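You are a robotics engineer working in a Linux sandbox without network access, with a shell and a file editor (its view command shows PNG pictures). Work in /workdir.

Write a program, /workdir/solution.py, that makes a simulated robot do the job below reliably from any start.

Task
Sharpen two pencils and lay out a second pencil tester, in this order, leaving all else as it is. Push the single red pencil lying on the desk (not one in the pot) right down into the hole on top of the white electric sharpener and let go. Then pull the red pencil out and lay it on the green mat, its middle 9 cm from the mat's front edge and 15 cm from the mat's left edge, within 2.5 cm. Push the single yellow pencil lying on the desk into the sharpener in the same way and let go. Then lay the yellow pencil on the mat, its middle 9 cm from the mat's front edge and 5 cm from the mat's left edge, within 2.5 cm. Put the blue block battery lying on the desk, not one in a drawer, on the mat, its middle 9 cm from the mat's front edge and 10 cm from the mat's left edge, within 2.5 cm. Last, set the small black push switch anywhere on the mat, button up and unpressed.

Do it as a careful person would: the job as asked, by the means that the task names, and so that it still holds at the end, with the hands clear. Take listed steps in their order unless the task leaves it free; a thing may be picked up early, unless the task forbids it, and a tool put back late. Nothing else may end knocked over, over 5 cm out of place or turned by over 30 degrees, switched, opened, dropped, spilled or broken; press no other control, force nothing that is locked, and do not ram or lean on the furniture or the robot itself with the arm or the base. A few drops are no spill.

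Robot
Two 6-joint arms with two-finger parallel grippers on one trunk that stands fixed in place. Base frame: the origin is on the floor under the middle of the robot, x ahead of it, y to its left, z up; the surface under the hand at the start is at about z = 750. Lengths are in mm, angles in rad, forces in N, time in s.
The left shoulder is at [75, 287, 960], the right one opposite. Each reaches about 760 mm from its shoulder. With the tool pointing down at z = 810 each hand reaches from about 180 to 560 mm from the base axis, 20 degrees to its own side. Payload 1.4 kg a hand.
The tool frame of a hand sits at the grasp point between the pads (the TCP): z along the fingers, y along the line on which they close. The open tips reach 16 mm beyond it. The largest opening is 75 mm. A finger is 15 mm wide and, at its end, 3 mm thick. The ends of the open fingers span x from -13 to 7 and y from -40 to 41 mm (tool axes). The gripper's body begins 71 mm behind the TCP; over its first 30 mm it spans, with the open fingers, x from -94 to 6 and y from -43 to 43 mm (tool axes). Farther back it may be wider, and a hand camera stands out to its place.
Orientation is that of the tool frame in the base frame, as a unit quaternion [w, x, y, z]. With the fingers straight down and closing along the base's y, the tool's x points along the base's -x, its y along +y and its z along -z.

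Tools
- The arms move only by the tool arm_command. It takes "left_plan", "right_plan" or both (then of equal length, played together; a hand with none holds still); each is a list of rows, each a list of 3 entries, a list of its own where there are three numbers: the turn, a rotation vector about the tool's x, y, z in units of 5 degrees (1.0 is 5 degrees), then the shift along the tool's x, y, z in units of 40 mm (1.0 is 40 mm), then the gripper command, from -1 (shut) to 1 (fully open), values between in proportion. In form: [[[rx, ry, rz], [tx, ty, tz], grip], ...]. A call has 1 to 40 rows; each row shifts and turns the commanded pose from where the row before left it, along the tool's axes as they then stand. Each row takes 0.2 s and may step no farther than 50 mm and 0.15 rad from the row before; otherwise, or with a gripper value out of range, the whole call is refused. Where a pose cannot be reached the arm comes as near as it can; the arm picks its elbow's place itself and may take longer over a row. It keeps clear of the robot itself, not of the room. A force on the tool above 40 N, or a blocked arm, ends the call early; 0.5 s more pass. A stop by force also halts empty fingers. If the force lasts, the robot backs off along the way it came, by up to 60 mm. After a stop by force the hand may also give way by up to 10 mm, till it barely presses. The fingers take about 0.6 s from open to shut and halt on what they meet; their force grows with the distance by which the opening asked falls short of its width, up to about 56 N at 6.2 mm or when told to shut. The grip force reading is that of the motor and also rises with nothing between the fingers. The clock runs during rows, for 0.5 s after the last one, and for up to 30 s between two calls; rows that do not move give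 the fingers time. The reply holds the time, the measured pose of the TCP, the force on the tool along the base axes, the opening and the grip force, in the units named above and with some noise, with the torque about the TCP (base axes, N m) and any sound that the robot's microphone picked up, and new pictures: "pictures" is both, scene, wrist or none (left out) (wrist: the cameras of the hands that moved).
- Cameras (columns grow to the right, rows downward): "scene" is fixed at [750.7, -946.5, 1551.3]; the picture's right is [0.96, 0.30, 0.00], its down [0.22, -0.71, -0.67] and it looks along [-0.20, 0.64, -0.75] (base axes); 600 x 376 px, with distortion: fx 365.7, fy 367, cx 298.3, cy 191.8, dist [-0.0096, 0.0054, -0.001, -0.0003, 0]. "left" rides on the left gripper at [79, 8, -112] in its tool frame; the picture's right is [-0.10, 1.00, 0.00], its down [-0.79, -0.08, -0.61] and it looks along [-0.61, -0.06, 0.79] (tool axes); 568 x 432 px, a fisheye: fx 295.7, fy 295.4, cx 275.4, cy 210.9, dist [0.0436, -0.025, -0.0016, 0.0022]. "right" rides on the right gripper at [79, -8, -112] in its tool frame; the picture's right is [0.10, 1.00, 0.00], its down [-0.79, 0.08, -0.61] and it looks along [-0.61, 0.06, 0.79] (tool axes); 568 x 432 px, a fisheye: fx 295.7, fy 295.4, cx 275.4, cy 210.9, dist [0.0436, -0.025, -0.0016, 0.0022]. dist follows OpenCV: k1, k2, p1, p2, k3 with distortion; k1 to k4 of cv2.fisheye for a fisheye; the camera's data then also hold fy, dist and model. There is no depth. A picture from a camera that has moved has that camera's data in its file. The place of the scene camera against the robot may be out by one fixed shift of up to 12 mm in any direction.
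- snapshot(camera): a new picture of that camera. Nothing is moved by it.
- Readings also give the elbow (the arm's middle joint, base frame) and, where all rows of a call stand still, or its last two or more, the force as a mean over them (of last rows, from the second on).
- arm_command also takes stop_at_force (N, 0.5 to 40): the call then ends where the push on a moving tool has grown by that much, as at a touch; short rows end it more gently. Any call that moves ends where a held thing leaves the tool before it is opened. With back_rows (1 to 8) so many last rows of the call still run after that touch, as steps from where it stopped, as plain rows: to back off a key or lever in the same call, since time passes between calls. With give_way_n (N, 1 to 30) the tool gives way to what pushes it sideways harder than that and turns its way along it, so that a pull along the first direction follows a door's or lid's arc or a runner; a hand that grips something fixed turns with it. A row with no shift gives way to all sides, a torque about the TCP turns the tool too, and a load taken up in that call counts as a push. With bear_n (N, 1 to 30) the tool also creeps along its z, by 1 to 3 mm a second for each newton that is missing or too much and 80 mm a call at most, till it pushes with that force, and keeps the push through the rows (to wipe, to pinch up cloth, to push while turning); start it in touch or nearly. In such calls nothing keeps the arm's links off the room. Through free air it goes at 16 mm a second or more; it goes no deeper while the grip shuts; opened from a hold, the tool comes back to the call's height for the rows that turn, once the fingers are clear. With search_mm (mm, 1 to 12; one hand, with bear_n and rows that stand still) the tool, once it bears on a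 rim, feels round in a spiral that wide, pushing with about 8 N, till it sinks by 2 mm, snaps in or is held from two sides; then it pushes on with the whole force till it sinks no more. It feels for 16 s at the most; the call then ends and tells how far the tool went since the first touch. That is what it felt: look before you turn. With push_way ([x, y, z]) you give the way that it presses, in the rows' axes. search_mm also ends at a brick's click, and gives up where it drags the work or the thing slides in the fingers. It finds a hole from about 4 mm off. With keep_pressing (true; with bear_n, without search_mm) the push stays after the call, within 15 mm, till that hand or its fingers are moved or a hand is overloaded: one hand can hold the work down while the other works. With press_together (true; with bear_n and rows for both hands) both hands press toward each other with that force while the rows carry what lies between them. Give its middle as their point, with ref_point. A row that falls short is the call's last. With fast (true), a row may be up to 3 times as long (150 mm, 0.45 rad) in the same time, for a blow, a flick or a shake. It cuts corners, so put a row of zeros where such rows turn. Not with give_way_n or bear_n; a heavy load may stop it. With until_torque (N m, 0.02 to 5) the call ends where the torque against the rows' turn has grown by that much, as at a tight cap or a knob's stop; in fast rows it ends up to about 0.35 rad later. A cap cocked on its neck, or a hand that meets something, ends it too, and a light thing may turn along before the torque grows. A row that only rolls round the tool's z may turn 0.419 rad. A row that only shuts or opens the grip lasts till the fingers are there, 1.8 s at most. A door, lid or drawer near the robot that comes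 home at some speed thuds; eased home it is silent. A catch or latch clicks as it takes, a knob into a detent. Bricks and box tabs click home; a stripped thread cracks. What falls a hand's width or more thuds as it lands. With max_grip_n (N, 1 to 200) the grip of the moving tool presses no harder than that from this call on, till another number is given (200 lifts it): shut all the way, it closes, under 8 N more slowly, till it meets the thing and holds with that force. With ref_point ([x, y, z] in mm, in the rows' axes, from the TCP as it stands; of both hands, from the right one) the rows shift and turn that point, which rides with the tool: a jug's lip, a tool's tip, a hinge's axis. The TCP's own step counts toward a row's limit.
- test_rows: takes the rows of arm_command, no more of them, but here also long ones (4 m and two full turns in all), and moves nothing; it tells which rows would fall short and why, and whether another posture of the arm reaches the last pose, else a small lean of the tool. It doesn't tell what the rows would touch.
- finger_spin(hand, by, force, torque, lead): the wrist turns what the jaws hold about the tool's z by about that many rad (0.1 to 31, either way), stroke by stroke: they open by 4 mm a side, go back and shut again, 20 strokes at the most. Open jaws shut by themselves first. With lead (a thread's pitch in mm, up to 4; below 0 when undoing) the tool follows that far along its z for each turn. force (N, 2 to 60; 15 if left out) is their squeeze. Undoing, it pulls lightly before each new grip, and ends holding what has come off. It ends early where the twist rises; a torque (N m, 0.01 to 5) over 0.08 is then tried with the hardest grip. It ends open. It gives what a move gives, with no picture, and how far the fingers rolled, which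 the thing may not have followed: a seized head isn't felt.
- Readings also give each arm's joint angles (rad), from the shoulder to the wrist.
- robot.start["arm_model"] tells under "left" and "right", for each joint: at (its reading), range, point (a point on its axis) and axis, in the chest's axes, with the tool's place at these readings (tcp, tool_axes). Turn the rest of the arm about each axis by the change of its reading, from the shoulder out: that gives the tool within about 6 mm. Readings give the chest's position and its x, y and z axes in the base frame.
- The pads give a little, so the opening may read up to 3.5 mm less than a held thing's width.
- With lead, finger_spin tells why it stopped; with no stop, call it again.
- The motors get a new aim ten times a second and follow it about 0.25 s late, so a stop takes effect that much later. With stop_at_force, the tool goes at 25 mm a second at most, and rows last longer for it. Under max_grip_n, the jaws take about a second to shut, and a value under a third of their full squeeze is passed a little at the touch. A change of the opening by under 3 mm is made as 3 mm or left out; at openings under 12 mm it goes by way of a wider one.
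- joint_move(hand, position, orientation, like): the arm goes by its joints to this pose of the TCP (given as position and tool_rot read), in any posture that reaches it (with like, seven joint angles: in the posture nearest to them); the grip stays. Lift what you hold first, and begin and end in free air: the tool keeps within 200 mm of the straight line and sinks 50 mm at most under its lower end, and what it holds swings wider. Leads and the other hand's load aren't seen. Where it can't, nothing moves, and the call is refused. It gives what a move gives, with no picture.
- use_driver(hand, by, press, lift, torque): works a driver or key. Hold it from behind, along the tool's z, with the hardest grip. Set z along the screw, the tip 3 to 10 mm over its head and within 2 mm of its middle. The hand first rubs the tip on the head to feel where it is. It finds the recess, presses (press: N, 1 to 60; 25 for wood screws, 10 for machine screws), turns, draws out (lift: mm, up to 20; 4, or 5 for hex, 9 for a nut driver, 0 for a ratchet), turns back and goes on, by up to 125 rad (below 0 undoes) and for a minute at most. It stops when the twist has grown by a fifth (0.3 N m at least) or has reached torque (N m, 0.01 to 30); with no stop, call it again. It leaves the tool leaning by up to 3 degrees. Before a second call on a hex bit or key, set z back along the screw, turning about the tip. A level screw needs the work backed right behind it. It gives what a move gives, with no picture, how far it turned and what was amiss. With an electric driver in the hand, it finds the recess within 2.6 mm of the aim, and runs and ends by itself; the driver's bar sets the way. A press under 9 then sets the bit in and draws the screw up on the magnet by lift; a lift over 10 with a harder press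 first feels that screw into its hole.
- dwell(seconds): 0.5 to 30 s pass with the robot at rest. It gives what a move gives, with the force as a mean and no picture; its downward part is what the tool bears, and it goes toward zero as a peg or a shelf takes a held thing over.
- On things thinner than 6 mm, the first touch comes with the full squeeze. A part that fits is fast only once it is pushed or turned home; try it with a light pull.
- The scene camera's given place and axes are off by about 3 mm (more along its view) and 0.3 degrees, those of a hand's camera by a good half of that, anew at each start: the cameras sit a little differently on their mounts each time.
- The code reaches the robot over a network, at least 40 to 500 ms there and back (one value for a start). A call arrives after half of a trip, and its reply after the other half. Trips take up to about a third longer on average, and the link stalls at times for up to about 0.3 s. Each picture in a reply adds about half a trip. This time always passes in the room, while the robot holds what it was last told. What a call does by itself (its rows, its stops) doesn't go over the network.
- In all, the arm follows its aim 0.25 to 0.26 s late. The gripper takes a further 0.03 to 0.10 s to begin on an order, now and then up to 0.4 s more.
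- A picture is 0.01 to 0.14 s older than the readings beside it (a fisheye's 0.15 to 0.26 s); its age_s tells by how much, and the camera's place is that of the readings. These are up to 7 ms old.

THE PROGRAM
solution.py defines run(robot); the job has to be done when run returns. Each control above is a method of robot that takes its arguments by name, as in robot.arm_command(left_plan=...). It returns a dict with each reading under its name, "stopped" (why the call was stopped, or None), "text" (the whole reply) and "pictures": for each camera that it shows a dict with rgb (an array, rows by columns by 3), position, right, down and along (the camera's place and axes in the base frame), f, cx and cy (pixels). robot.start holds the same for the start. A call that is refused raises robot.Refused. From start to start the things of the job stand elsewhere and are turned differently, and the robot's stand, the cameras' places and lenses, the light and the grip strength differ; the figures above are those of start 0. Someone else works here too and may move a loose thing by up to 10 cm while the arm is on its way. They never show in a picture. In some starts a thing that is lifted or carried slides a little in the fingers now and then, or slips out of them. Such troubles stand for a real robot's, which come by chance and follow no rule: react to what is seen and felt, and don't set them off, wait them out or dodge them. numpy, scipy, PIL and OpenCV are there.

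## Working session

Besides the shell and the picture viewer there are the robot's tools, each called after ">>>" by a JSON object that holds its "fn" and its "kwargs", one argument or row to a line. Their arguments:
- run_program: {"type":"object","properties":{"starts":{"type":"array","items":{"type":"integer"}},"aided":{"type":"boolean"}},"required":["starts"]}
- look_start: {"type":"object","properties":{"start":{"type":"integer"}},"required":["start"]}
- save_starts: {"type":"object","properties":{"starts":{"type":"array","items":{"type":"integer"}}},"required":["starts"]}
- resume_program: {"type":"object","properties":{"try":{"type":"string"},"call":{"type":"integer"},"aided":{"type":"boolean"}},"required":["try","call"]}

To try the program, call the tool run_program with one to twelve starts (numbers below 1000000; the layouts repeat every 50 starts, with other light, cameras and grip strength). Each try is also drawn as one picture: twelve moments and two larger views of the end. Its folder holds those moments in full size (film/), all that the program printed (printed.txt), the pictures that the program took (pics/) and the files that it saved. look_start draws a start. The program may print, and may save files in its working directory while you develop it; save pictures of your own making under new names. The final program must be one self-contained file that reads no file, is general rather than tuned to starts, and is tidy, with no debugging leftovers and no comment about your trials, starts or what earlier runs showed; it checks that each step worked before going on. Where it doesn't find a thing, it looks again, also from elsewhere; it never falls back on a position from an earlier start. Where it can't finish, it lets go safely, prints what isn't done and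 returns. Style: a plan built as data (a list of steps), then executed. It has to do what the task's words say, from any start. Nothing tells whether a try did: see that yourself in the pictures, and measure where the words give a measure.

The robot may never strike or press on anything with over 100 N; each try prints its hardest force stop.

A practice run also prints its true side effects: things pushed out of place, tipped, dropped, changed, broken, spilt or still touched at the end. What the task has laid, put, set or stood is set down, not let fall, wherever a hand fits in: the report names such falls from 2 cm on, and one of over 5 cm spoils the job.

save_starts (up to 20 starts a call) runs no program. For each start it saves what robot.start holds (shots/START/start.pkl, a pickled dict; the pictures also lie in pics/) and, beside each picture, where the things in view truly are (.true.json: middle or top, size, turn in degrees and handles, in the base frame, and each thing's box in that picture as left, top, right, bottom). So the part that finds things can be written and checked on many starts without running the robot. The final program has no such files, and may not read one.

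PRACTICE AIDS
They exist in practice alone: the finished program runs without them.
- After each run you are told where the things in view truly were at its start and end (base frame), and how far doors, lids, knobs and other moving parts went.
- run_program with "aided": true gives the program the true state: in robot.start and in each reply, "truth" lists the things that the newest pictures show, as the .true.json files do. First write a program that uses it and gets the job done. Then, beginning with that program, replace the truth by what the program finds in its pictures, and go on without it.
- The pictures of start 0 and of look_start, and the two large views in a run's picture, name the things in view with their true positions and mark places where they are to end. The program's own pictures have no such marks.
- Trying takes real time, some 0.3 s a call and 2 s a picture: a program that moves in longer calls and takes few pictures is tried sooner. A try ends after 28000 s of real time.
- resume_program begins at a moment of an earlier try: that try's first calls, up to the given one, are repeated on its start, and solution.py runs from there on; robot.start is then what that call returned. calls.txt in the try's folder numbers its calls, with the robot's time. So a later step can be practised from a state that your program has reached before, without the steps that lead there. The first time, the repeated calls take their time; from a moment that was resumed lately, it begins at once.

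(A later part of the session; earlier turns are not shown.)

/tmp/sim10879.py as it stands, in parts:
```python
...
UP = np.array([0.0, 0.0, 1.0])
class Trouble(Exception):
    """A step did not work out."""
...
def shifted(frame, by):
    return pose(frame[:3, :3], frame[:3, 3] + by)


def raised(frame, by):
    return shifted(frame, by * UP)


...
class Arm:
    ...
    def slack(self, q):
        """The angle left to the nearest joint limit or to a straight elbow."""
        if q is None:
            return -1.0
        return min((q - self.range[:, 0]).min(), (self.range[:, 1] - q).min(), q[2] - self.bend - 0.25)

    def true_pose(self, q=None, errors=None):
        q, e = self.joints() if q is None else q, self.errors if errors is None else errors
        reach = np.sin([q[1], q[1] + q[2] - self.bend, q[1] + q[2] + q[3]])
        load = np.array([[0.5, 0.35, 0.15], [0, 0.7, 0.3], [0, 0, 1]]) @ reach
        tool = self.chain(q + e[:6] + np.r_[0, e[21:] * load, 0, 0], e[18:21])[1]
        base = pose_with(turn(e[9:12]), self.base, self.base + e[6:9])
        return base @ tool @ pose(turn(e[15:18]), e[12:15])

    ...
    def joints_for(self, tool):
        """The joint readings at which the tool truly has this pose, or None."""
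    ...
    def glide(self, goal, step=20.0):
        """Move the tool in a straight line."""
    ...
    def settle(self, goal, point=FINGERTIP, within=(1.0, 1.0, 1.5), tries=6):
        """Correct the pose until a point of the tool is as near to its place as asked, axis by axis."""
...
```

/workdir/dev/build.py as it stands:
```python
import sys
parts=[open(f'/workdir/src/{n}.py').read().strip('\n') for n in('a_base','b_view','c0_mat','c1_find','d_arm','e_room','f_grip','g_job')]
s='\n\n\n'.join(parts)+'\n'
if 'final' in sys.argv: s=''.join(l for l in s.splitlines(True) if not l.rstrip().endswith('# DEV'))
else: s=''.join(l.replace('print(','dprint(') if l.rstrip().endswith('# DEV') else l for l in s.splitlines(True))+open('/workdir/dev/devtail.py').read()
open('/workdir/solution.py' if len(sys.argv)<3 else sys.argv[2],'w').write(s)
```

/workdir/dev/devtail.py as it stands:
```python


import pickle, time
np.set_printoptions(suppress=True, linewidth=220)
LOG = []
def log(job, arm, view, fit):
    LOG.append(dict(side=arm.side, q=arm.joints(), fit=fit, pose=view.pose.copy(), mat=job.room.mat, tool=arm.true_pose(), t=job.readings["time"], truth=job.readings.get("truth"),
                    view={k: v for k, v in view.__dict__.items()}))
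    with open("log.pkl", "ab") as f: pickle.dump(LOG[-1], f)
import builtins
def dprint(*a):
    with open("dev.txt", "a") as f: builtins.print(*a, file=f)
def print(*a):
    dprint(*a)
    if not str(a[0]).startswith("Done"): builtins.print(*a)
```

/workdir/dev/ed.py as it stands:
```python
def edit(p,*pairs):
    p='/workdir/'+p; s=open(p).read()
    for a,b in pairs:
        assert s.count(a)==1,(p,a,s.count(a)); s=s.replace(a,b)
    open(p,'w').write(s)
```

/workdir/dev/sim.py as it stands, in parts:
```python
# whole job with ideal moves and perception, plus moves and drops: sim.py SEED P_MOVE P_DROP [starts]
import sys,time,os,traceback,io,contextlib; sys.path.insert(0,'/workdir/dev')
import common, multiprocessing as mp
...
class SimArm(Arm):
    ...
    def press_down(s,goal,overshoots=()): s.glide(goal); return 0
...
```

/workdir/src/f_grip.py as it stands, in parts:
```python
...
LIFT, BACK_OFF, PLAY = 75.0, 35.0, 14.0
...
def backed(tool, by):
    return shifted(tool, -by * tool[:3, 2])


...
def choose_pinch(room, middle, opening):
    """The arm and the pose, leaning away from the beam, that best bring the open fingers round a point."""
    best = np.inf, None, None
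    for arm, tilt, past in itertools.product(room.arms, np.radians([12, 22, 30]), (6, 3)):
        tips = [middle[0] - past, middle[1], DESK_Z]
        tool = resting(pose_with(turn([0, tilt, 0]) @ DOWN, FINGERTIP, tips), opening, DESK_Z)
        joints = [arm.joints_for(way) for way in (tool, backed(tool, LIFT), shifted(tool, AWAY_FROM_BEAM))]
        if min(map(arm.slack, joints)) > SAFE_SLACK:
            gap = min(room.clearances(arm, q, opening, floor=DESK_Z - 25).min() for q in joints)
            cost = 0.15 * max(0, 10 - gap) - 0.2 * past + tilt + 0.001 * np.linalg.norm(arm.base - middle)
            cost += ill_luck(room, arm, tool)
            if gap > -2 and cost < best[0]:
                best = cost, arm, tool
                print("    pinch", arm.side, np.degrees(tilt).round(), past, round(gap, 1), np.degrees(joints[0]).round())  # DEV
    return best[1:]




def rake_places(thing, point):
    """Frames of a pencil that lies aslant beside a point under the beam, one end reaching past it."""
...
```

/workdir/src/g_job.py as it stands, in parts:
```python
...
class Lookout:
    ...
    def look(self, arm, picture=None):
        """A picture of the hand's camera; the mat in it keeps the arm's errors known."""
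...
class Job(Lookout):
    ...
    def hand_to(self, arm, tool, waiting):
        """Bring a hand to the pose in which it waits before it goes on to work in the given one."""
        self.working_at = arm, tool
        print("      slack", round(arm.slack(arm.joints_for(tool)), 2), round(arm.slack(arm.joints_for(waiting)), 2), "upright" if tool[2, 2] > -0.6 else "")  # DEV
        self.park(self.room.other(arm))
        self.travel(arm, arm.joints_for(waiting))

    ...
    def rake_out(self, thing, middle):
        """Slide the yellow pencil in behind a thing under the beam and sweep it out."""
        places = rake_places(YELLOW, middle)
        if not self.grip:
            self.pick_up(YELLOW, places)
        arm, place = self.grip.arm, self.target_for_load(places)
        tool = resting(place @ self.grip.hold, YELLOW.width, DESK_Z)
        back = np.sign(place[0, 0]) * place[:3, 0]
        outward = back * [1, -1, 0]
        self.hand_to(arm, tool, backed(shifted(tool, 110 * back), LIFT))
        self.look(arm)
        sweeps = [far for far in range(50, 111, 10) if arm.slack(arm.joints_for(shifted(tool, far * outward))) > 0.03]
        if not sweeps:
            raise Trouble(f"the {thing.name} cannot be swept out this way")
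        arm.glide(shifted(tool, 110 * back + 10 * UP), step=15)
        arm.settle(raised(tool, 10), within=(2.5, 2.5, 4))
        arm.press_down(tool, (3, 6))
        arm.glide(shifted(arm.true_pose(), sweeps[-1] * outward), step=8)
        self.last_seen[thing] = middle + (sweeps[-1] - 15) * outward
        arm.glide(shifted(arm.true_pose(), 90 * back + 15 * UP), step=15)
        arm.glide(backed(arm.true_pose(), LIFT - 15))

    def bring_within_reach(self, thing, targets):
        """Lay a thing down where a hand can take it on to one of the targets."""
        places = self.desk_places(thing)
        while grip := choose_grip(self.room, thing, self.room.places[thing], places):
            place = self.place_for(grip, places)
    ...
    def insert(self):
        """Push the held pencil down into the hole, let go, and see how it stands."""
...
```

```bash
cd /workdir; cat src/d_arm.py src/e_room.py
```

```text
# ---------------------------------------------------------------- the arms

FINGERTIP = np.array([0.0, 0.0, 16.0])
FULL_OPENING = 75.0
DOWN = turn([0, np.pi, 0])
FRICTION_LAG = np.radians([0.22, 0.45, 0.35, 0.3, 0.3, 0.15])
JOINT_STEP = 0.06  # the most that a row may turn the shoulder or the elbow without making the arm swing

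# How far the real arm may differ from its readings: joint zeros, base shift and turn,
# tool shift and turn, link lengths, and the sag of the three pitch joints.
ERROR_SPREAD = np.r_[[0.06] * 6, [14.0, 14.0, 7.0], [0.015] * 3, [1.2] * 3, [0.004] * 3, [1.5] * 3, [0.01] * 3]


class Arm:
    """One arm: its kinematics, what pictures have taught about its errors, and its moves."""

    def __init__(self, robot, side, readings):
        self.robot, self.side, self.readings = robot, side, readings
        model, real = robot.start["arm_model"][side], [0, 1, 3, 4, 5, 6]
        chest = np.array(robot.start["chest position"])
        points, q = np.array(model["point"])[real] + chest, np.array(model["at"])[real]
        self.range, self.sign = np.array(model["range"])[real], model["axis"][0][2]
        self.base = np.r_[points[0, :2], points[1, 2]]
        heading = turn(UP * self.sign * q[0])
        flat = (points - self.base) @ heading
        hand = np.array([np.sin(q[1:4].sum()), 0, np.cos(q[1:4].sum())])
        upper, fore = flat[2] - flat[1], flat[3] - flat[2]
        self.shoulder, self.bend = flat[1, 0], q[1] + q[2] - np.arctan2(fore[0], fore[2])
        self.links = np.array([np.linalg.norm(upper), np.linalg.norm(fore), (flat[4] - flat[3]) @ hand])
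        wrist = self.base + heading @ (flat[3] + self.links[2] * hand)
        self.tool = np.array(model["tool_axes"]) @ (model["tcp"] + chest - wrist)

        self.home = self.inverse(pose(DOWN, [250, np.sign(self.base[1]) * 340, 1010]))
        self.mount = np.linalg.inv(self.read_pose()) @ View(robot.start["pictures"][side]).pose
        self.errors, self.offset, self.sightings = np.zeros(len(ERROR_SPREAD)), np.zeros(3), []
        self.aim, self.opening, self.load = self.joints(), self.width(), ()

    # -- readings

    def read_pose(self):
        w, x, y, z = self.readings[self.side + "_tool_rot"]
        return pose(Rotation.from_quat([x, y, z, w]).as_matrix(), self.readings[self.side + "_position"])

    def joints(self):
        q = self.inverse(self.read_pose())
        read = np.array(self.readings[self.side + "_joint angles"])[[0, 1, 3, 4, 5, 6]]
        return read if q is None or abs(q - read).max() > 0.01 else q

    def width(self):
        return self.readings[self.side + "_gripper_width"]

    # -- kinematics

    def chain(self, q, stretch=0.0):
        """Shoulder, elbow, wrist pitch and wrist centre, and the tool's pose."""
        pitch = np.array([q[1], q[1] + q[2] - self.bend, q[1] + q[2] + q[3]])
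        out = level(self.sign * q[0])
        links = (self.links + stretch)[:, None] * (np.outer(np.sin(pitch), out) + np.outer(np.cos(pitch), UP))
        points = self.base + np.cumsum([self.shoulder * out, *links], axis=0)
        rotation = (turn(UP * self.sign * q[0]) @ turn([0, pitch[2], 0])
                    @ turn([self.sign * (q[4] - np.pi / 2), 0, 0]) @ turn(UP * self.sign * q[5]))
        return points, pose(rotation, points[3] + rotation @ self.tool)

    def inverse(self, tool):
        wrist = apply(tool, -self.tool) - self.base
        heading = bearing(wrist)
        m = turn(-UP * heading) @ tool[:3, :3]
        pitch = np.arctan2(m[0, 2], m[2, 2])
        upper, fore, hand = self.links
        out = np.hypot(*wrist[:2]) - self.shoulder - hand * np.sin(pitch)
        up = wrist[2] - hand * np.cos(pitch)
        cosine = (out ** 2 + up ** 2 - upper ** 2 - fore ** 2) / (2 * upper * fore)
        if abs(cosine) > 1:
            return None
        elbow = np.arccos(cosine)
        lift = np.arctan2(out, up) - np.arctan2(fore * np.sin(elbow), upper + fore * cosine)
        return np.array([self.sign * heading, lift, elbow + self.bend, wrap(pitch - lift - elbow - self.bend),
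                         np.pi / 2 - self.sign * np.arcsin(np.clip(m[1, 2], -1, 1)),
                         self.sign * np.arctan2(m[1, 0], m[1, 1])])

    def slack(self, q):
        """The angle left to the nearest joint limit or to a straight elbow."""
        if q is None:
            return -1.0
        return min((q - self.range[:, 0]).min(), (self.range[:, 1] - q).min(), q[2] - self.bend - 0.25)

    def true_pose(self, q=None, errors=None):
        q, e = self.joints() if q is None else q, self.errors if errors is None else errors
        reach = np.sin([q[1], q[1] + q[2] - self.bend, q[1] + q[2] + q[3]])
        load = np.array([[0.5, 0.35, 0.15], [0, 0.7, 0.3], [0, 0, 1]]) @ reach
        tool = self.chain(q + e[:6] + np.r_[0, e[21:] * load, 0, 0], e[18:21])[1]
        base = pose_with(turn(e[9:12]), self.base, self.base + e[6:9])
        return base @ tool @ pose(turn(e[15:18]), e[12:15])

    def rough_joints(self, tool):
        q = self.inverse(shifted(tool, -self.errors[6:9]))
        return None if q is None else q - self.errors[:6]

    def joints_for(self, tool):
        """The joint readings at which the tool truly has this pose, or None."""
        q = self.rough_joints(tool)
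        q = self.joints() if q is None else q
        for _ in range(5):
            shift, twist = difference(self.true_pose(q), tool)
            if np.linalg.norm(shift) + 300 * np.linalg.norm(twist) < 0.15:
                break
            nominal = self.chain(q)[1]
            q = self.inverse(pose(turn(twist) @ nominal[:3, :3], nominal[:3, 3] + shift))
            if q is None:
                return None
        return q

    def learn(self, camera, doubt):
        """Fit the arm's errors to all camera poses that the mat has given."""
        now = self.joints()
        self.sightings = [old for old in self.sightings if abs(old[0] - now).max() > 0.12][-20:]
        self.sightings.append((now, camera, np.hypot(doubt, np.repeat([0.7, 0.002], 3))))

        def misfit(errors):
            gaps = [np.concatenate(difference(self.true_pose(q, errors) @ self.mount, seen)) / sigma
                    for q, seen, sigma in self.sightings]
            return np.r_[np.ravel(gaps), errors / ERROR_SPREAD]

        self.errors = least_squares(misfit, self.errors, x_scale=ERROR_SPREAD, loss="soft_l1", f_scale=2.0,
                                    max_nfev=8).x
        self.offset = np.mean([difference(self.chain(q)[1], self.true_pose(q))[0] for q, _, _ in self.sightings], 0)

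    # -- moves

    def play(self, aims, step=30.0, rest=1):
        """Send the aim through these joint vectors."""
        poses = [self.chain(self.aim)[1]]
        for a, b in zip([self.aim, *aims], aims):
            for count in range(int(abs(b - a)[:3].max() / JOINT_STEP) + 1, 200):
                part = [self.chain(q)[1] for q in np.linspace(a, b, count + 1)]
                gaps = [difference(*pair) for pair in zip(part, part[1:])]
                if all(np.linalg.norm(s) <= step and np.linalg.norm(t) <= 0.12 for s, t in gaps):
                    break
            poses += part[1:]
        poses += poses[-1:] * rest
        grip = float(np.clip(2 * self.opening / FULL_OPENING - 1, -1, 1))
        rows = [[(turn_of(a[:3, :3].T @ b[:3, :3]) / np.radians(5)).tolist(),
                 (undo(a, b[:3, 3]) / 40).tolist(), grip] for a, b in zip(poses, poses[1:])]
        for first in range(0, len(rows), 40):
            reply = self.robot.arm_command(**{self.side + "_plan": rows[first:first + 40]})
            self.readings.update(reply)
            [print("      heard", l) for l in reply["text"].split("\n") if not l.startswith(("stops so", "left_", "right_", "chest", "time", "truth")) and "allow a turn" not in l]  # DEV
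            if reply["stopped"] or "out of reach" in reply["text"]:
                self.retake_aim()
                raise Trouble(f"the {self.side} arm was stopped: {reply['stopped'] or 'out of reach'}")
        self.aim = np.array(aims[-1]) if aims else self.aim

    def retake_aim(self):
        """After a stop the commanded pose is unknown: set it to the pose that the arm is in."""
        self.aim = self.joints()
        try:
            self.readings.update(self.robot.joint_move(
                hand=self.side, position=list(self.readings[self.side + "_position"]),
                orientation=list(self.readings[self.side + "_tool_rot"]),
                like=list(self.readings[self.side + "_joint angles"])))
            print("retaken", np.degrees(self.joints() - self.aim).round(2))  # DEV
        except self.robot.Refused as refusal:
            print("The aim was not set anew:", refusal)

    def set_opening(self, opening):
        self.opening = opening
        self.play([], rest=2)

    def relax(self):
        """Stop pressing on whatever the tool touches."""
        self.play([self.joints()], rest=0)

    def follow(self, path, step=30.0):
        """Move the joints along a path, leading each by what its friction holds back."""
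        now = self.joints()
        lead, aims = self.aim - now, []
        for a, b in zip([now, *path], path):
            way = np.sign(b - a)
            ahead = way * np.clip(way * lead, FRICTION_LAG, 4 * FRICTION_LAG)
            lead = np.where(abs(b - a) > 0.0012, ahead, 0.8 * lead)
            aims.append(np.clip(b + lead, self.range[:, 0] + 0.01, self.range[:, 1] - 0.01))
        self.play(aims, step)

    def sweep(self, way):
        """Follow a way through free air; ending far from the aim shows that the commanded pose has drifted."""
        self.follow(way)
        print("      off", self.side, np.linalg.norm(difference(self.read_pose(), self.chain(self.aim)[1])[0]).round(1))  # DEV
        if np.linalg.norm(difference(self.read_pose(), self.chain(self.aim)[1])[0]) > 10:
            self.retake_aim()
            self.follow(way[-1:])

    def glide(self, goal, step=20.0):
        """Move the tool in a straight line."""
        start = self.true_pose()
        shift, twist = difference(start, goal)
        count = int(max(np.linalg.norm(shift) / step, np.linalg.norm(twist) / 0.1)) + 1
        path = [self.joints_for(between(start, goal, (k + 1) / count)) for k in range(count)]
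        if any(self.slack(q) < 0 for q in path):
            raise Trouble("a pose is out of reach")
        self.follow(path, step + 10)

    def settle(self, goal, point=FINGERTIP, within=(1.0, 1.0, 1.5), tries=6):
        """Correct the pose until a point of the tool is as near to its place as asked, axis by axis."""
        for _ in range(tries):
            now = self.true_pose()
            miss = apply(goal, point) - apply(now, point)
            if np.all(abs(miss) < within) and np.linalg.norm(difference(now, goal)[1]) < 0.02:
                return
            self.glide(goal)
        print("      unsettled", miss.round(1))  # DEV
        if abs(miss).max() > 6:
            self.retake_aim()
            raise Trouble(f"the {self.side} hand does not get to its place")

    def press_down(self, goal, overshoots=(3, 6, 9)):
        """Go gently down to a pose and on until the tool sinks no more; gives its height over the pose."""
        height = np.inf
        for beyond in overshoots:
            self.glide(raised(goal, -beyond), step=5)
            before, height = height, self.true_pose()[2, 3] - goal[2, 3]
            print("      press", beyond, difference(goal, self.true_pose())[0].round(1), self.readings[self.side + "_wrist_force"])  # DEV
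            if before - height < 1.2:
                break
        self.relax()
        return height


# ---------------------------------------------------------------- room to move

# Balls (x, y, z, radius) that cover a finger, y counted from its pad, and the rest of the hand.
FINGER_BALLS = np.array([[2, 0, 9, 8], [-5, -4, -9, 17], [-15, -6, -33, 29], [-3, 16, -55, 16],
                         [-46, 2, -56, 26], [-87, 15, -62, 15]], float)
HAND_BALLS = np.array([[-71, 22, -84, 26], [-71, -22, -84, 26], [-18, 20, -86, 24], [-18, -20, -86, 24],
                       [-44, 0, -125, 42], [40, 0, -114, 15], [84, 0, -121, 24]], float)
BEAM = ([-80, -425, 790], [162, 425, 860])
MAST_PLACE, MAST_RADIUS = np.array([-45.0, 0.0]), 45.0
# In the mat's frame: the back of the desk with cabinet and lamp, and the glassware on the left.
KEEP_OUT = [([235, -2000, -100], [2000, 2000, 2000]), ([-120, 465, -100], [2000, 2000, 200])]
SAFE_SLACK = 0.1


def arm_balls(arm, q, opening, load, errors):
    """Balls over the hand, its load and the wrist, and balls over the two long links."""
    shoulder, elbow, pitch, wrist = arm.chain(q + errors[:6])[0] + errors[6:9]
    tool = arm.true_pose(q, errors)
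    fingers = (FINGER_BALLS + [0, opening / 2, 0, 0])[:, None] * [[1, 1, 1, 1], [1, -1, 1, 1]]
    hand = np.vstack([*fingers, HAND_BALLS, *load])
    outward = unit(np.cross(wrist - pitch, level(arm.sign * q[0] + np.pi / 2)))
    joints = [[*wrist, 45], [*(wrist + 55 * outward), 40], [*pitch, 48]]
    links = [[*(a + part * (b - a)), 48] for a, b in ((shoulder, elbow), (elbow, pitch))
             for part in (0, 0.25, 0.5, 0.75)]
    return np.vstack([np.c_[apply(tool, hand[:, :3]), hand[:, 3]], joints]), np.array(links)


def ball_gap(a, b):
    return (np.linalg.norm(a[:, None, :3] - b[None, :, :3], axis=2) - a[:, None, 3] - b[None, :, 3]).min()


def sight_gap(eye, target, balls):
    """How far the balls stay from a line of sight."""
    return ball_gap(np.c_[np.linspace(eye, target + 30 * unit(eye - target), 14), np.zeros(14)], balls)


class Room:
    """What an arm has to keep clear of, and ways round it."""

    def __init__(self, mat, arms):
        self.mat, self.arms, self.places = mat, arms, {}
        self.hole = self.standing = None
        self.troubled = []
        self.dice = np.random.default_rng(0)

    def other(self, arm):
        return next(a for a in self.arms if a is not arm)

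    def ground(self, point):
        """The height of the mat or desk under a point."""
        x, y, _ = undo(self.mat, point)
        return MAT_Z if 0 < x < MAT_DEPTH and -MAT_WIDTH < y < 0 else DESK_Z

    def origin(self):
        """Where the cameras place the base frame's origin: on the whole, the readings are right about the hands."""
        return sum(arm.offset for arm in self.arms) / 2

    def beam_front(self):
        """The x of the front of the beam that carries the arms."""
        return BEAM[1][0] + self.origin()[0]

    def beam_gap(self, start, end):
        return box_distance(np.linspace(start, end, 30) - self.origin(), *BEAM).min()

    def balls_of(self, arm):
        """Balls over an arm and what it holds, and over a pencil that stands in the sharpener."""
        balls = [*arm_balls(arm, arm.joints(), arm.opening, arm.load, arm.errors)]
        if self.standing:
            axis = -self.places[self.standing][:3, 0] if self.standing in self.places else UP
            balls.append(np.c_[self.hole + np.outer(np.arange(10, 120, 20), axis), np.zeros(6)])
        return np.vstack(balls)

    def clearances(self, arm, q, opening, load=(), others=None, floor=None):
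        """The gaps between the arm and each other thing; with no floor, fingers may come down to the desk."""
        hand, links = arm_balls(arm, q, opening, load, arm.errors)
        at, radius = hand[:, :3], hand[:, 3]
        gaps = [box_distance(undo(self.mat, at), *box) for box in KEEP_OUT]
        # The robot guards its body by its readings, so the hand has to clear it by those as well.
        for own in (at - self.origin(), arm_balls(arm, q, opening, load, 0 * arm.errors)[0][:, :3]):
            gaps += [box_distance(own, *BEAM), np.linalg.norm(own[:, :2] - MAST_PLACE, axis=1) - MAST_RADIUS]
        if self.hole is None:
            gaps.append(at[:, 2] - HOLE_Z)
        else:
            out = np.linalg.norm(at[:, :2] - self.hole[:2], axis=1)
            gaps += [box_distance(np.c_[out, at[:, 2]], [-99, 0], [SHARPENER_RADIUS, HOLE_Z - 40]),
                     box_distance(np.c_[out, at[:, 2]], [-99, 0], [20, HOLE_Z - 16]) - 16]
        low = at[:, 2] - radius - floor if floor else (at[:, 2] - radius - MAT_Z - 20)[6:]
        apart = np.inf if others is None else ball_gap(np.vstack([hand, links]), others) - 15
        return np.r_[(gaps - radius).min(axis=1), ball_gap(hand[:-3], links[:4]), apart, low.min()]

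    def way(self, arm, goal):
        """Joint vectors that lead to the goal through free air, or None."""
        others, start = self.balls_of(self.other(arm)), arm.joints()

        def gaps(q):
            return self.clearances(arm, q, arm.opening, arm.load, others, MAT_Z + 35)

        def free(a, b):
            steps = np.linspace(a, b, int(abs(b - a).max() / 0.08) + 3)[1:]
            return all(np.all(gaps(q) > needed) for q in self.dice.permutation(steps))

        needed = np.minimum(np.minimum(gaps(start), gaps(goal)) - 1.5, 12)
        if gaps(goal)[:-1].min() < 0:
            return None
        if free(start, goal):
            return [goal]
        for spread in np.linspace(0.1, 0.8, 250):
            via = (start + goal) / 2 + spread * self.dice.normal(size=6)
            if arm.slack(via) > SAFE_SLACK and gaps(via).min() > 15 and free(start, via) and free(via, goal):
                return [via, goal]
        return None

    def viewpoints(self, arm, target, distance, elevation):
        """Bearings and postures from which the hand's camera sees the target above its fingers, the best first."""
        found, now, others = [], arm.joints(), self.balls_of(self.other(arm))
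        for side, up, far, roll in itertools.product(
                np.radians(np.arange(0, 360, 15)), np.radians(elevation + np.array([-12, 0, 15])),
                distance * np.array([1, 1.25, 1.55, 1.9]), np.radians(np.arange(0, 360, 45))):
            back = np.cos(up) * level(side) + np.sin(up) * UP
            under = unit(np.cross(back, np.cross(level(side), UP)))
            rotation = np.c_[under, np.cross(-back, under), -back] @ turn(UP * roll) @ turn([0, 0.3, 0])
            eye = target + far * back
            q = arm.rough_joints(pose_with(rotation, arm.mount[:3, 3], eye))
            if arm.slack(q) > 2 * SAFE_SLACK:
                cost = 2 * far / distance + abs(up - np.radians(elevation)) + 0.15 * abs(q - now).max()
                found.append((cost + 0.5 * max(0, 0.5 - arm.slack(q)), side, eye, q))
        for _, side, eye, q in sorted(found, key=lambda entry: entry[0]):
            if (sight_gap(eye, target, others) > 8 and self.beam_gap(eye, target) > 12
                    and self.clearances(arm, q, FULL_OPENING, (), others, MAT_Z + 50).min() > 15):
                yield side, q
```

```bash
cd /workdir; cp -r src /tmp/src_C; cat > /tmp/e1.py <<'EOF'
import sys; sys.path.insert(0,'/workdir/dev')
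from ed import edit
edit('src/g_job.py',
('''        outward = back * [1, -1, 0]
        self.hand_to(arm, tool, backed(shifted(tool, 110 * back), LIFT))
        self.look(arm)
        sweeps = [far for far in range(50, 111, 10) if arm.slack(arm.joints_for(shifted(tool, far * outward))) > 0.03]
        if not sweeps:
            raise Trouble(f"the {thing.name} cannot be swept out this way")
        arm.glide(shifted(tool, 110 * back + 10 * UP), step=15)
        arm.settle(raised(tool, 10), within=(2.5, 2.5, 4))
        arm.press_down(tool, (3, 6))
        arm.glide(shifted(arm.true_pose(), sweeps[-1] * outward), step=8)
        self.last_seen[thing] = middle + (sweeps[-1] - 15) * outward
        arm.glide(shifted(arm.true_pose(), 90 * back + 15 * UP), step=15)
        arm.glide(backed(arm.true_pose(), LIFT - 15))
''','''        outward = back * [1, -1, 0]
        self.hand_to(arm, tool, backed(shifted(tool, 110 * back), LIFT))
        self.look(arm)
        for far in range(110, 49, -10):
            swept = shifted(tool, far * outward)
            drawn = shifted(swept, (145 - far) * back + 15 * UP)
            if all(arm.slack(arm.joints_for(way)) > 0.03 for way in (swept, drawn, backed(drawn, LIFT - 15))):
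                break
        else:
            raise Trouble(f"the {thing.name} cannot be swept out this way")
        arm.glide(shifted(tool, 110 * back + 10 * UP), step=15)
        arm.settle(raised(tool, 10), within=(2.5, 2.5, 4))
        arm.press_down(tool, (3, 6))
        arm.glide(shifted(arm.true_pose(), far * outward), step=8)
        self.last_seen[thing] = middle + (far - 15) * outward
        arm.glide(drawn, step=15)
        arm.glide(backed(drawn, LIFT - 15))
'''))
edit('src/f_grip.py',('''    return best[1:]




def rake_places''','''    return best[1:]


def rake_places'''))
EOF
python3 /tmp/e1.py; python3 dev/build.py; nproc; (BEAM=1 timeout 550 python3 dev/sim.py 2 0 0 5 16 33 40 > /tmp/s1.txt 2>&1; cut -c1-260 /tmp/s1.txt | tail -30)
```

```text
2
ok 5 looks 58 27s ['beam [ 154. -174.]', 'rake left -53'] | 1x push switch moved
ok 16 looks 62 31s ['beam [ 195. -137.]', 'beam [ 155. -129.]', 'rake left -53'] | 3x right hand gets no view of the sharpener; 1x red pencil has to be taken anew; 1x push switch moved
ok 33 looks 67 40s ['beam [146.  28.]', 'left@1305', 'left@1305', 'left@1305', 'beam [146.  28.]', 'left@1305', 'rake left -37'] | 1x push switch moved; 4x Trouble: a pose is out of reach
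ok 40 looks 61 31s ['beam [ 206. -204.]', 'beam [ 146. -219.]', 'rake left -37', 'beam [ 185. -258.]'] | 1x push switch moved
4 of 4
33:-1.00/27 16:0.14/22 40:0.14/20 5:0.22/17
```

```bash
cd /workdir; cp solution.py /tmp/dev_sol.py; sed -n 1,60p dev/sim.py | cut -c1-200 | grep -n "solution" ; (timeout 570 python3 dev/sim.py 1 0 0 $(seq 0 24) > /tmp/sA.txt 2>&1 &) ; timeout 570 python3 dev/sim.py 1 0 0 $(seq 25 49) > /tmp/sB.txt 2>&1; sleep 5; for f in /tmp/sA.txt /tmp/sB.txt; do grep -v "^ok [0-9]* looks [0-9]* [0-9]*s \[\] | *$" $f | cut -c1-220 | tail -14; done
```

```text
ok 33 looks 40 25s [] | 1x left arm has no free way
25 of 25
33:0.10/13 32:0.11/12 37:0.11/12 30:0.13/12 31:0.13/12 26:0.15/12 38:0.15/12 40:0.15/13 28:0.18/12 39:0.18/12 43:0.20/14 29:0.21/12 49:0.21/12 27:0.22/12 41:0.22/12 42:0.22/12 44:0.22/12 48:0.23/12 36:0.24/12 45:0.24/12 
```

```bash
cd /workdir; sleep 20; cut -c1-200 /tmp/sA.txt | tail -28; python3 dev/build.py final; awk 'length>120' solution.py; grep -n "DEV\|dprint\|LOG\|pickle\|open(" solution.py; python3 -m pyflakes solution.py 2>&1 | head; wc -l solution.py; cp solution.py /tmp/final_C.py
```

```text
25 of 25
24:0.10/12 1:0.11/12 5:0.11/12 13:0.11/12 16:0.11/13 12:0.13/12 21:0.14/12 8:0.15/12 2:0.16/12 9:0.16/12 11:0.17/12 4:0.18/14 7:0.18/13 17:0.18/12 19:0.20/12 0:0.22/12 15:0.22/12 6:0.25/12 10:0.25/12 
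python3.13: No module named pyflakes
1645 solution.py
```

>>> {"fn": "run_program", "kwargs": {
  "starts": [7009,7140,7216,7307,7404,7525,7620,7735,7838,7933,8046,8112]
}}

```text
start 7009: the program ran to its end; ended at 390 s after 176 calls; force stops 0; side effects: none; picture: runs/051_start7009/film.png
truly, at the start (base frame, mm): blunt pencil middle [302.0, 218.0, 753.0], turned 45.0 degrees; sharpener hole top [262.0, 502.0, 810.0], turned -45.0 degrees; craft mat middle [718.0, 294.0, 751.0], turned -45.0 degrees; blunt pencil middle [251.0, 282.0, 753.0], turned -135.0 degrees; block battery middle [371.0, 229.0, 759.0], turned -45.0 degrees; push switch middle [223.0, 60.0, 753.0], turned -9.0 degrees; electric pencil sharpener middle [262.0, 502.0, 798.0], turned -45.0 degrees; shavings drawer middle [251.0, 491.0, 764.0], slid to 0.0 (shut 0.0, open 48.0); block battery middle [470.0, 590.0, 774.0], turned -60.0 degrees; sharpener cord middle [375.0, 626.0, 763.0]; acrylic bar middle [136.0, 552.0, 752.0], turned -43.0 degrees; glued pencil middle [633.0, 325.0, 762.0], turned 54.0 degrees; push switch button middle [223.0, 60.0, 759.0], slid to -0.0 (shut 0.0, open 2.0); wire middle [623.0, 416.0, 756.0]; beech block middle [100.0, 540.0, 754.0], turned -58.0 degrees; copper strip middle [180.0, 605.0, 751.0], turned -36.0 degrees
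truly, at the end (base frame, mm): blunt pencil middle [522.0, 298.0, 756.0], turned 44.0 degrees; sharpener hole top [262.0, 502.0, 810.0], turned -45.0 degrees; craft mat middle [718.0, 294.0, 751.0], turned -45.0 degrees; blunt pencil middle [447.0, 374.0, 756.0], turned 45.0 degrees; block battery middle [485.0, 341.0, 762.0], turned -45.0 degrees; push switch middle [517.0, 237.0, 756.0], turned 90.0 degrees; electric pencil sharpener middle [262.0, 502.0, 798.0], turned -45.0 degrees; shavings drawer middle [251.0, 492.0, 764.0], slid to 0.0 (shut 0.0, open 48.0); acrylic bar middle [136.0, 552.0, 752.0], turned -43.0 degrees; beech block middle [100.0, 540.0, 754.0], turned -58.0 degrees; steel bar middle [144.0, 593.0, 752.0], turned -51.0 degrees; push switch button middle [517.0, 237.0, 762.0], slid to -0.0 (shut 0.0, open 2.0); sharpener cord middle [375.0, 626.0, 763.0]; block battery middle [470.0, 590.0, 774.0], turned -60.0 degrees; glass test dish middle [53.0, 647.0, 765.0], turned -45.0 degrees
truly, parts that move: shavings drawer slides from 0 (shut) to 48 (open) mm: 0 at the start, 0 to 0 on the way, 0 at the end; push switch button slides from 0 (shut) to 2 (open) mm: -0 at the start, -0 to -0 on the way, -0 at the end; sharpener power switch turns from -10 (shut) to 10 (open) degrees: 10 at the start, 10 to 10 on the way, 10 at the end; top right parts cabinet drawer slides from 0 (shut) to 125 (open) mm: 0 at the start, 0 to 0 on the way, 0 at the end; lamp button slides from 0 (shut) to 3 (open) mm: -0 at the start, -0 to -0 on the way, -0 at the end
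Trouble: the hands' cameras saw too little of the mat
Done: look over the desk
Done: push the red pencil into the sharpener
Done: lay the red pencil on the mat
Done: push the yellow pencil into the sharpener
Done: lay the yellow pencil on the mat
Done: put the battery on the mat
Done: set the push switch on the mat
Done: check the layout

start 7140: the program ran to its end; ended at 394 s after 202 calls; force stops 0; side effects: none; picture: runs/051_start7140/film.png
truly, at the start (base frame, mm): blunt pencil middle [349.0, -54.0, 753.0], turned 0.0 degrees; sharpener hole top [490.0, 120.0, 810.0], turned -90.0 degrees; craft mat middle [666.0, -350.0, 751.0], turned -90.0 degrees; blunt pencil middle [332.0, 24.0, 753.0], turned 180.0 degrees; block battery middle [374.0, -150.0, 759.0], turned -90.0 degrees; push switch middle [206.0, -204.0, 753.0], turned -114.0 degrees; electric pencil sharpener middle [490.0, 120.0, 798.0], turned -90.0 degrees; shavings drawer middle [475.0, 120.0, 764.0], slid to 0.0 (shut 0.0, open 48.0); beech block middle [403.0, 261.0, 754.0], turned -103.0 degrees; acrylic bar middle [437.0, 244.0, 752.0], turned -88.0 degrees; glued pencil middle [627.0, -268.0, 762.0], turned 9.0 degrees; glued pencil middle [631.0, -302.0, 762.0], turned 9.0 degrees; steel bar middle [471.0, 268.0, 752.0], turned -96.0 degrees; taped battery middle [644.0, -282.0, 762.0], turned -81.0 degrees; copper strip middle [505.0, 250.0, 751.0], turned -81.0 degrees; release card middle [501.0, -530.0, 753.0], turned -87.0 degrees
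truly, at the end (base frame, mm): blunt pencil middle [536.0, -197.0, 756.0], turned 0.0 degrees; sharpener hole top [490.0, 120.0, 810.0], turned -90.0 degrees; craft mat middle [666.0, -350.0, 751.0], turned -90.0 degrees; blunt pencil middle [530.0, -95.0, 756.0], turned 0.0 degrees; block battery middle [532.0, -149.0, 762.0], turned -89.0 degrees; push switch middle [482.0, -249.0, 756.0], turned 180.0 degrees; tester button middle [267.0, 500.0, 777.0], slid to -0.0 (shut 0.0, open 2.0); finished pencil tester middle [272.0, 500.0, 762.0], turned -90.0 degrees; beech block middle [403.0, 261.0, 754.0], turned -103.0 degrees; glass test dish middle [445.0, 370.0, 765.0], turned -90.0 degrees; water beaker middle [440.0, 475.0, 796.0], turned -90.0 degrees; acrylic bar middle [437.0, 244.0, 752.0], turned -88.0 degrees; steel bar middle [471.0, 268.0, 752.0], turned -96.0 degrees; copper strip middle [505.0, 250.0, 751.0], turned -81.0 degrees; roll of clear tape middle [420.0, 565.0, 759.0], turned -90.0 degrees; electric pencil sharpener middle [490.0, 120.0, 798.0], turned -90.0 degrees
truly, parts that move: shavings drawer slides from 0 (shut) to 48 (open) mm: 0 at the start, 0 to 0 on the way, 0 at the end; tester button slides from 0 (shut) to 2 (open) mm: -0 at the start, -0 to -0 on the way, -0 at the end; push switch button slides from 0 (shut) to 2 (open) mm: -0 at the start, -0 to -0 on the way, -0 at the end; top right parts cabinet drawer slides from 0 (shut) to 125 (open) mm: 0 at the start, 0 to 0 on the way, 0 at the end; middle right parts cabinet drawer slides from 0 (shut) to 125 (open) mm: 0 at the start, 0 to 0 on the way, 0 at the end; sharpener power switch turns from -10 (shut) to 10 (open) degrees: 10 at the start, 10 to 10 on the way, 10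 at the end
Done: look over the desk
Done: push the red pencil into the sharpener
Done: lay the red pencil on the mat
Done: push the yellow pencil into the sharpener
Done: lay the yellow pencil on the mat
Done: put the battery on the mat
Done: set the push switch on the mat
Done: check the layout

start 7216: the program ran to its end; ended at 417 s after 225 calls; force stops 0; side effects: none; picture: runs/051_start7216/film.png
truly, at the start (base frame, mm): blunt pencil middle [304.0, -9.0, 753.0], turned 0.0 degrees; sharpener hole top [490.0, 170.0, 810.0], turned -90.0 degrees; craft mat middle [666.0, -300.0, 751.0], turned -90.0 degrees; blunt pencil middle [347.0, 20.0, 753.0], turned 180.0 degrees; block battery middle [374.0, -100.0, 759.0], turned -90.0 degrees; push switch middle [195.0, -137.0, 753.0], turned -72.0 degrees; push switch button middle [195.0, -137.0, 759.0], slid to -0.0 (shut 0.0, open 2.0); electric pencil sharpener middle [490.0, 170.0, 798.0], turned -90.0 degrees; shavings drawer middle [475.0, 170.0, 764.0], slid to 0.0 (shut 0.0, open 48.0); beech block middle [403.0, 311.0, 754.0], turned -103.0 degrees; acrylic bar middle [437.0, 294.0, 752.0], turned -88.0 degrees; glued pencil middle [627.0, -218.0, 762.0], turned 9.0 degrees; glued pencil middle [631.0, -252.0, 762.0], turned 9.0 degrees; steel bar middle [471.0, 318.0, 752.0], turned -96.0 degrees; copper strip middle [505.0, 300.0, 751.0], turned -81.0 degrees; taped battery middle [644.0, -232.0, 762.0], turned -81.0 degrees
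truly, at the end (base frame, mm): blunt pencil middle [527.0, -147.0, 756.0], turned -180.0 degrees; sharpener hole top [490.0, 170.0, 810.0], turned -90.0 degrees; craft mat middle [666.0, -300.0, 751.0], turned -90.0 degrees; blunt pencil middle [529.0, -52.0, 756.0], turned 0.0 degrees; block battery middle [534.0, -98.0, 762.0], turned -90.0 degrees; push switch middle [479.0, -201.0, 756.0], turned -122.0 degrees; beech block middle [403.0, 311.0, 754.0], turned -103.0 degrees; acrylic bar middle [437.0, 294.0, 752.0], turned -88.0 degrees; finished pencil tester middle [272.0, 550.0, 762.0], turned -90.0 degrees; glass test dish middle [445.0, 420.0, 765.0], turned -90.0 degrees; steel bar middle [471.0, 318.0, 752.0], turned -96.0 degrees; water beaker middle [440.0, 525.0, 796.0], turned -90.0 degrees; electric pencil sharpener middle [490.0, 170.0, 798.0], turned -90.0 degrees; copper strip middle [505.0, 300.0, 751.0], turned -81.0 degrees; tape strip middle [499.0, -447.0, 754.0], its own corners [[480.0, -437.0, 754.0], [479.0, -456.0, 754.0], [518.0, -457.0, 758.0], [518.0, -438.0, 758.0]], 100% lying open; shavings drawer middle [475.0, 170.0, 764.0], slid to 0.0 (shut 0.0, open 48.0)
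truly, parts that move: push switch button slides from 0 (shut) to 2 (open) mm: -0 at the start, -0 to -0 on the way, -0 at the end; shavings drawer slides from 0 (shut) to 48 (open) mm: 0 at the start, 0 to 0 on the way, 0 at the end; tester button slides from 0 (shut) to 2 (open) mm: -0 at the start, -0 to -0 on the way, -0 at the end; top right parts cabinet drawer slides from 0 (shut) to 125 (open) mm: 0 at the start, 0 to 0 on the way, 0 at the end; sharpener power switch turns from -10 (shut) to 10 (open) degrees: 10 at the start, 10 to 10 on the way, 10 at the end; middle right parts cabinet drawer slides from 0 (shut) to 125 (open) mm: 0 at the start, 0 to 0 on the way, 0 at the end
Done: look over the desk
Trouble: the right hand gets no view of the sharpener
Trouble: the right hand gets no view of the sharpener
Trouble: the right hand gets no view of the sharpener
Trouble: the red pencil has to be taken anew
Done: push the red pencil into the sharpener
Done: lay the red pencil on the mat
Done: push the yellow pencil into the sharpener
Done: lay the yellow pencil on the mat
Done: put the battery on the mat
Done: set the push switch on the mat
Done: check the layout

start 7307: the program ran to its end; ended at 463 s after 212 calls; force stops 0; side effects: none; picture: runs/051_start7307/film.png
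truly, at the start (base frame, mm): blunt pencil middle [360.0, -62.0, 753.0], turned 0.0 degrees; sharpener hole top [540.0, 120.0, 810.0], turned -90.0 degrees; craft mat middle [716.0, -350.0, 751.0], turned -90.0 degrees; blunt pencil middle [406.0, -15.0, 753.0], turned 180.0 degrees; block battery middle [424.0, -150.0, 759.0], turned -90.0 degrees; push switch middle [211.0, -222.0, 753.0], turned -168.0 degrees; push switch button middle [211.0, -222.0, 759.0], slid to -0.0 (shut 0.0, open 2.0); electric pencil sharpener middle [540.0, 120.0, 798.0], turned -90.0 degrees; shavings drawer middle [525.0, 120.0, 764.0], slid to 0.0 (shut 0.0, open 48.0); beech block middle [453.0, 261.0, 754.0], turned -103.0 degrees; acrylic bar middle [487.0, 244.0, 752.0], turned -88.0 degrees; steel bar middle [521.0, 268.0, 752.0], turned -96.0 degrees; copper strip middle [555.0, 250.0, 751.0], turned -81.0 degrees; glued pencil middle [677.0, -268.0, 762.0], turned 9.0 degrees; glued pencil middle [681.0, -302.0, 762.0], turned 9.0 degrees; glass test dish middle [495.0, 370.0, 765.0], turned -90.0 degrees
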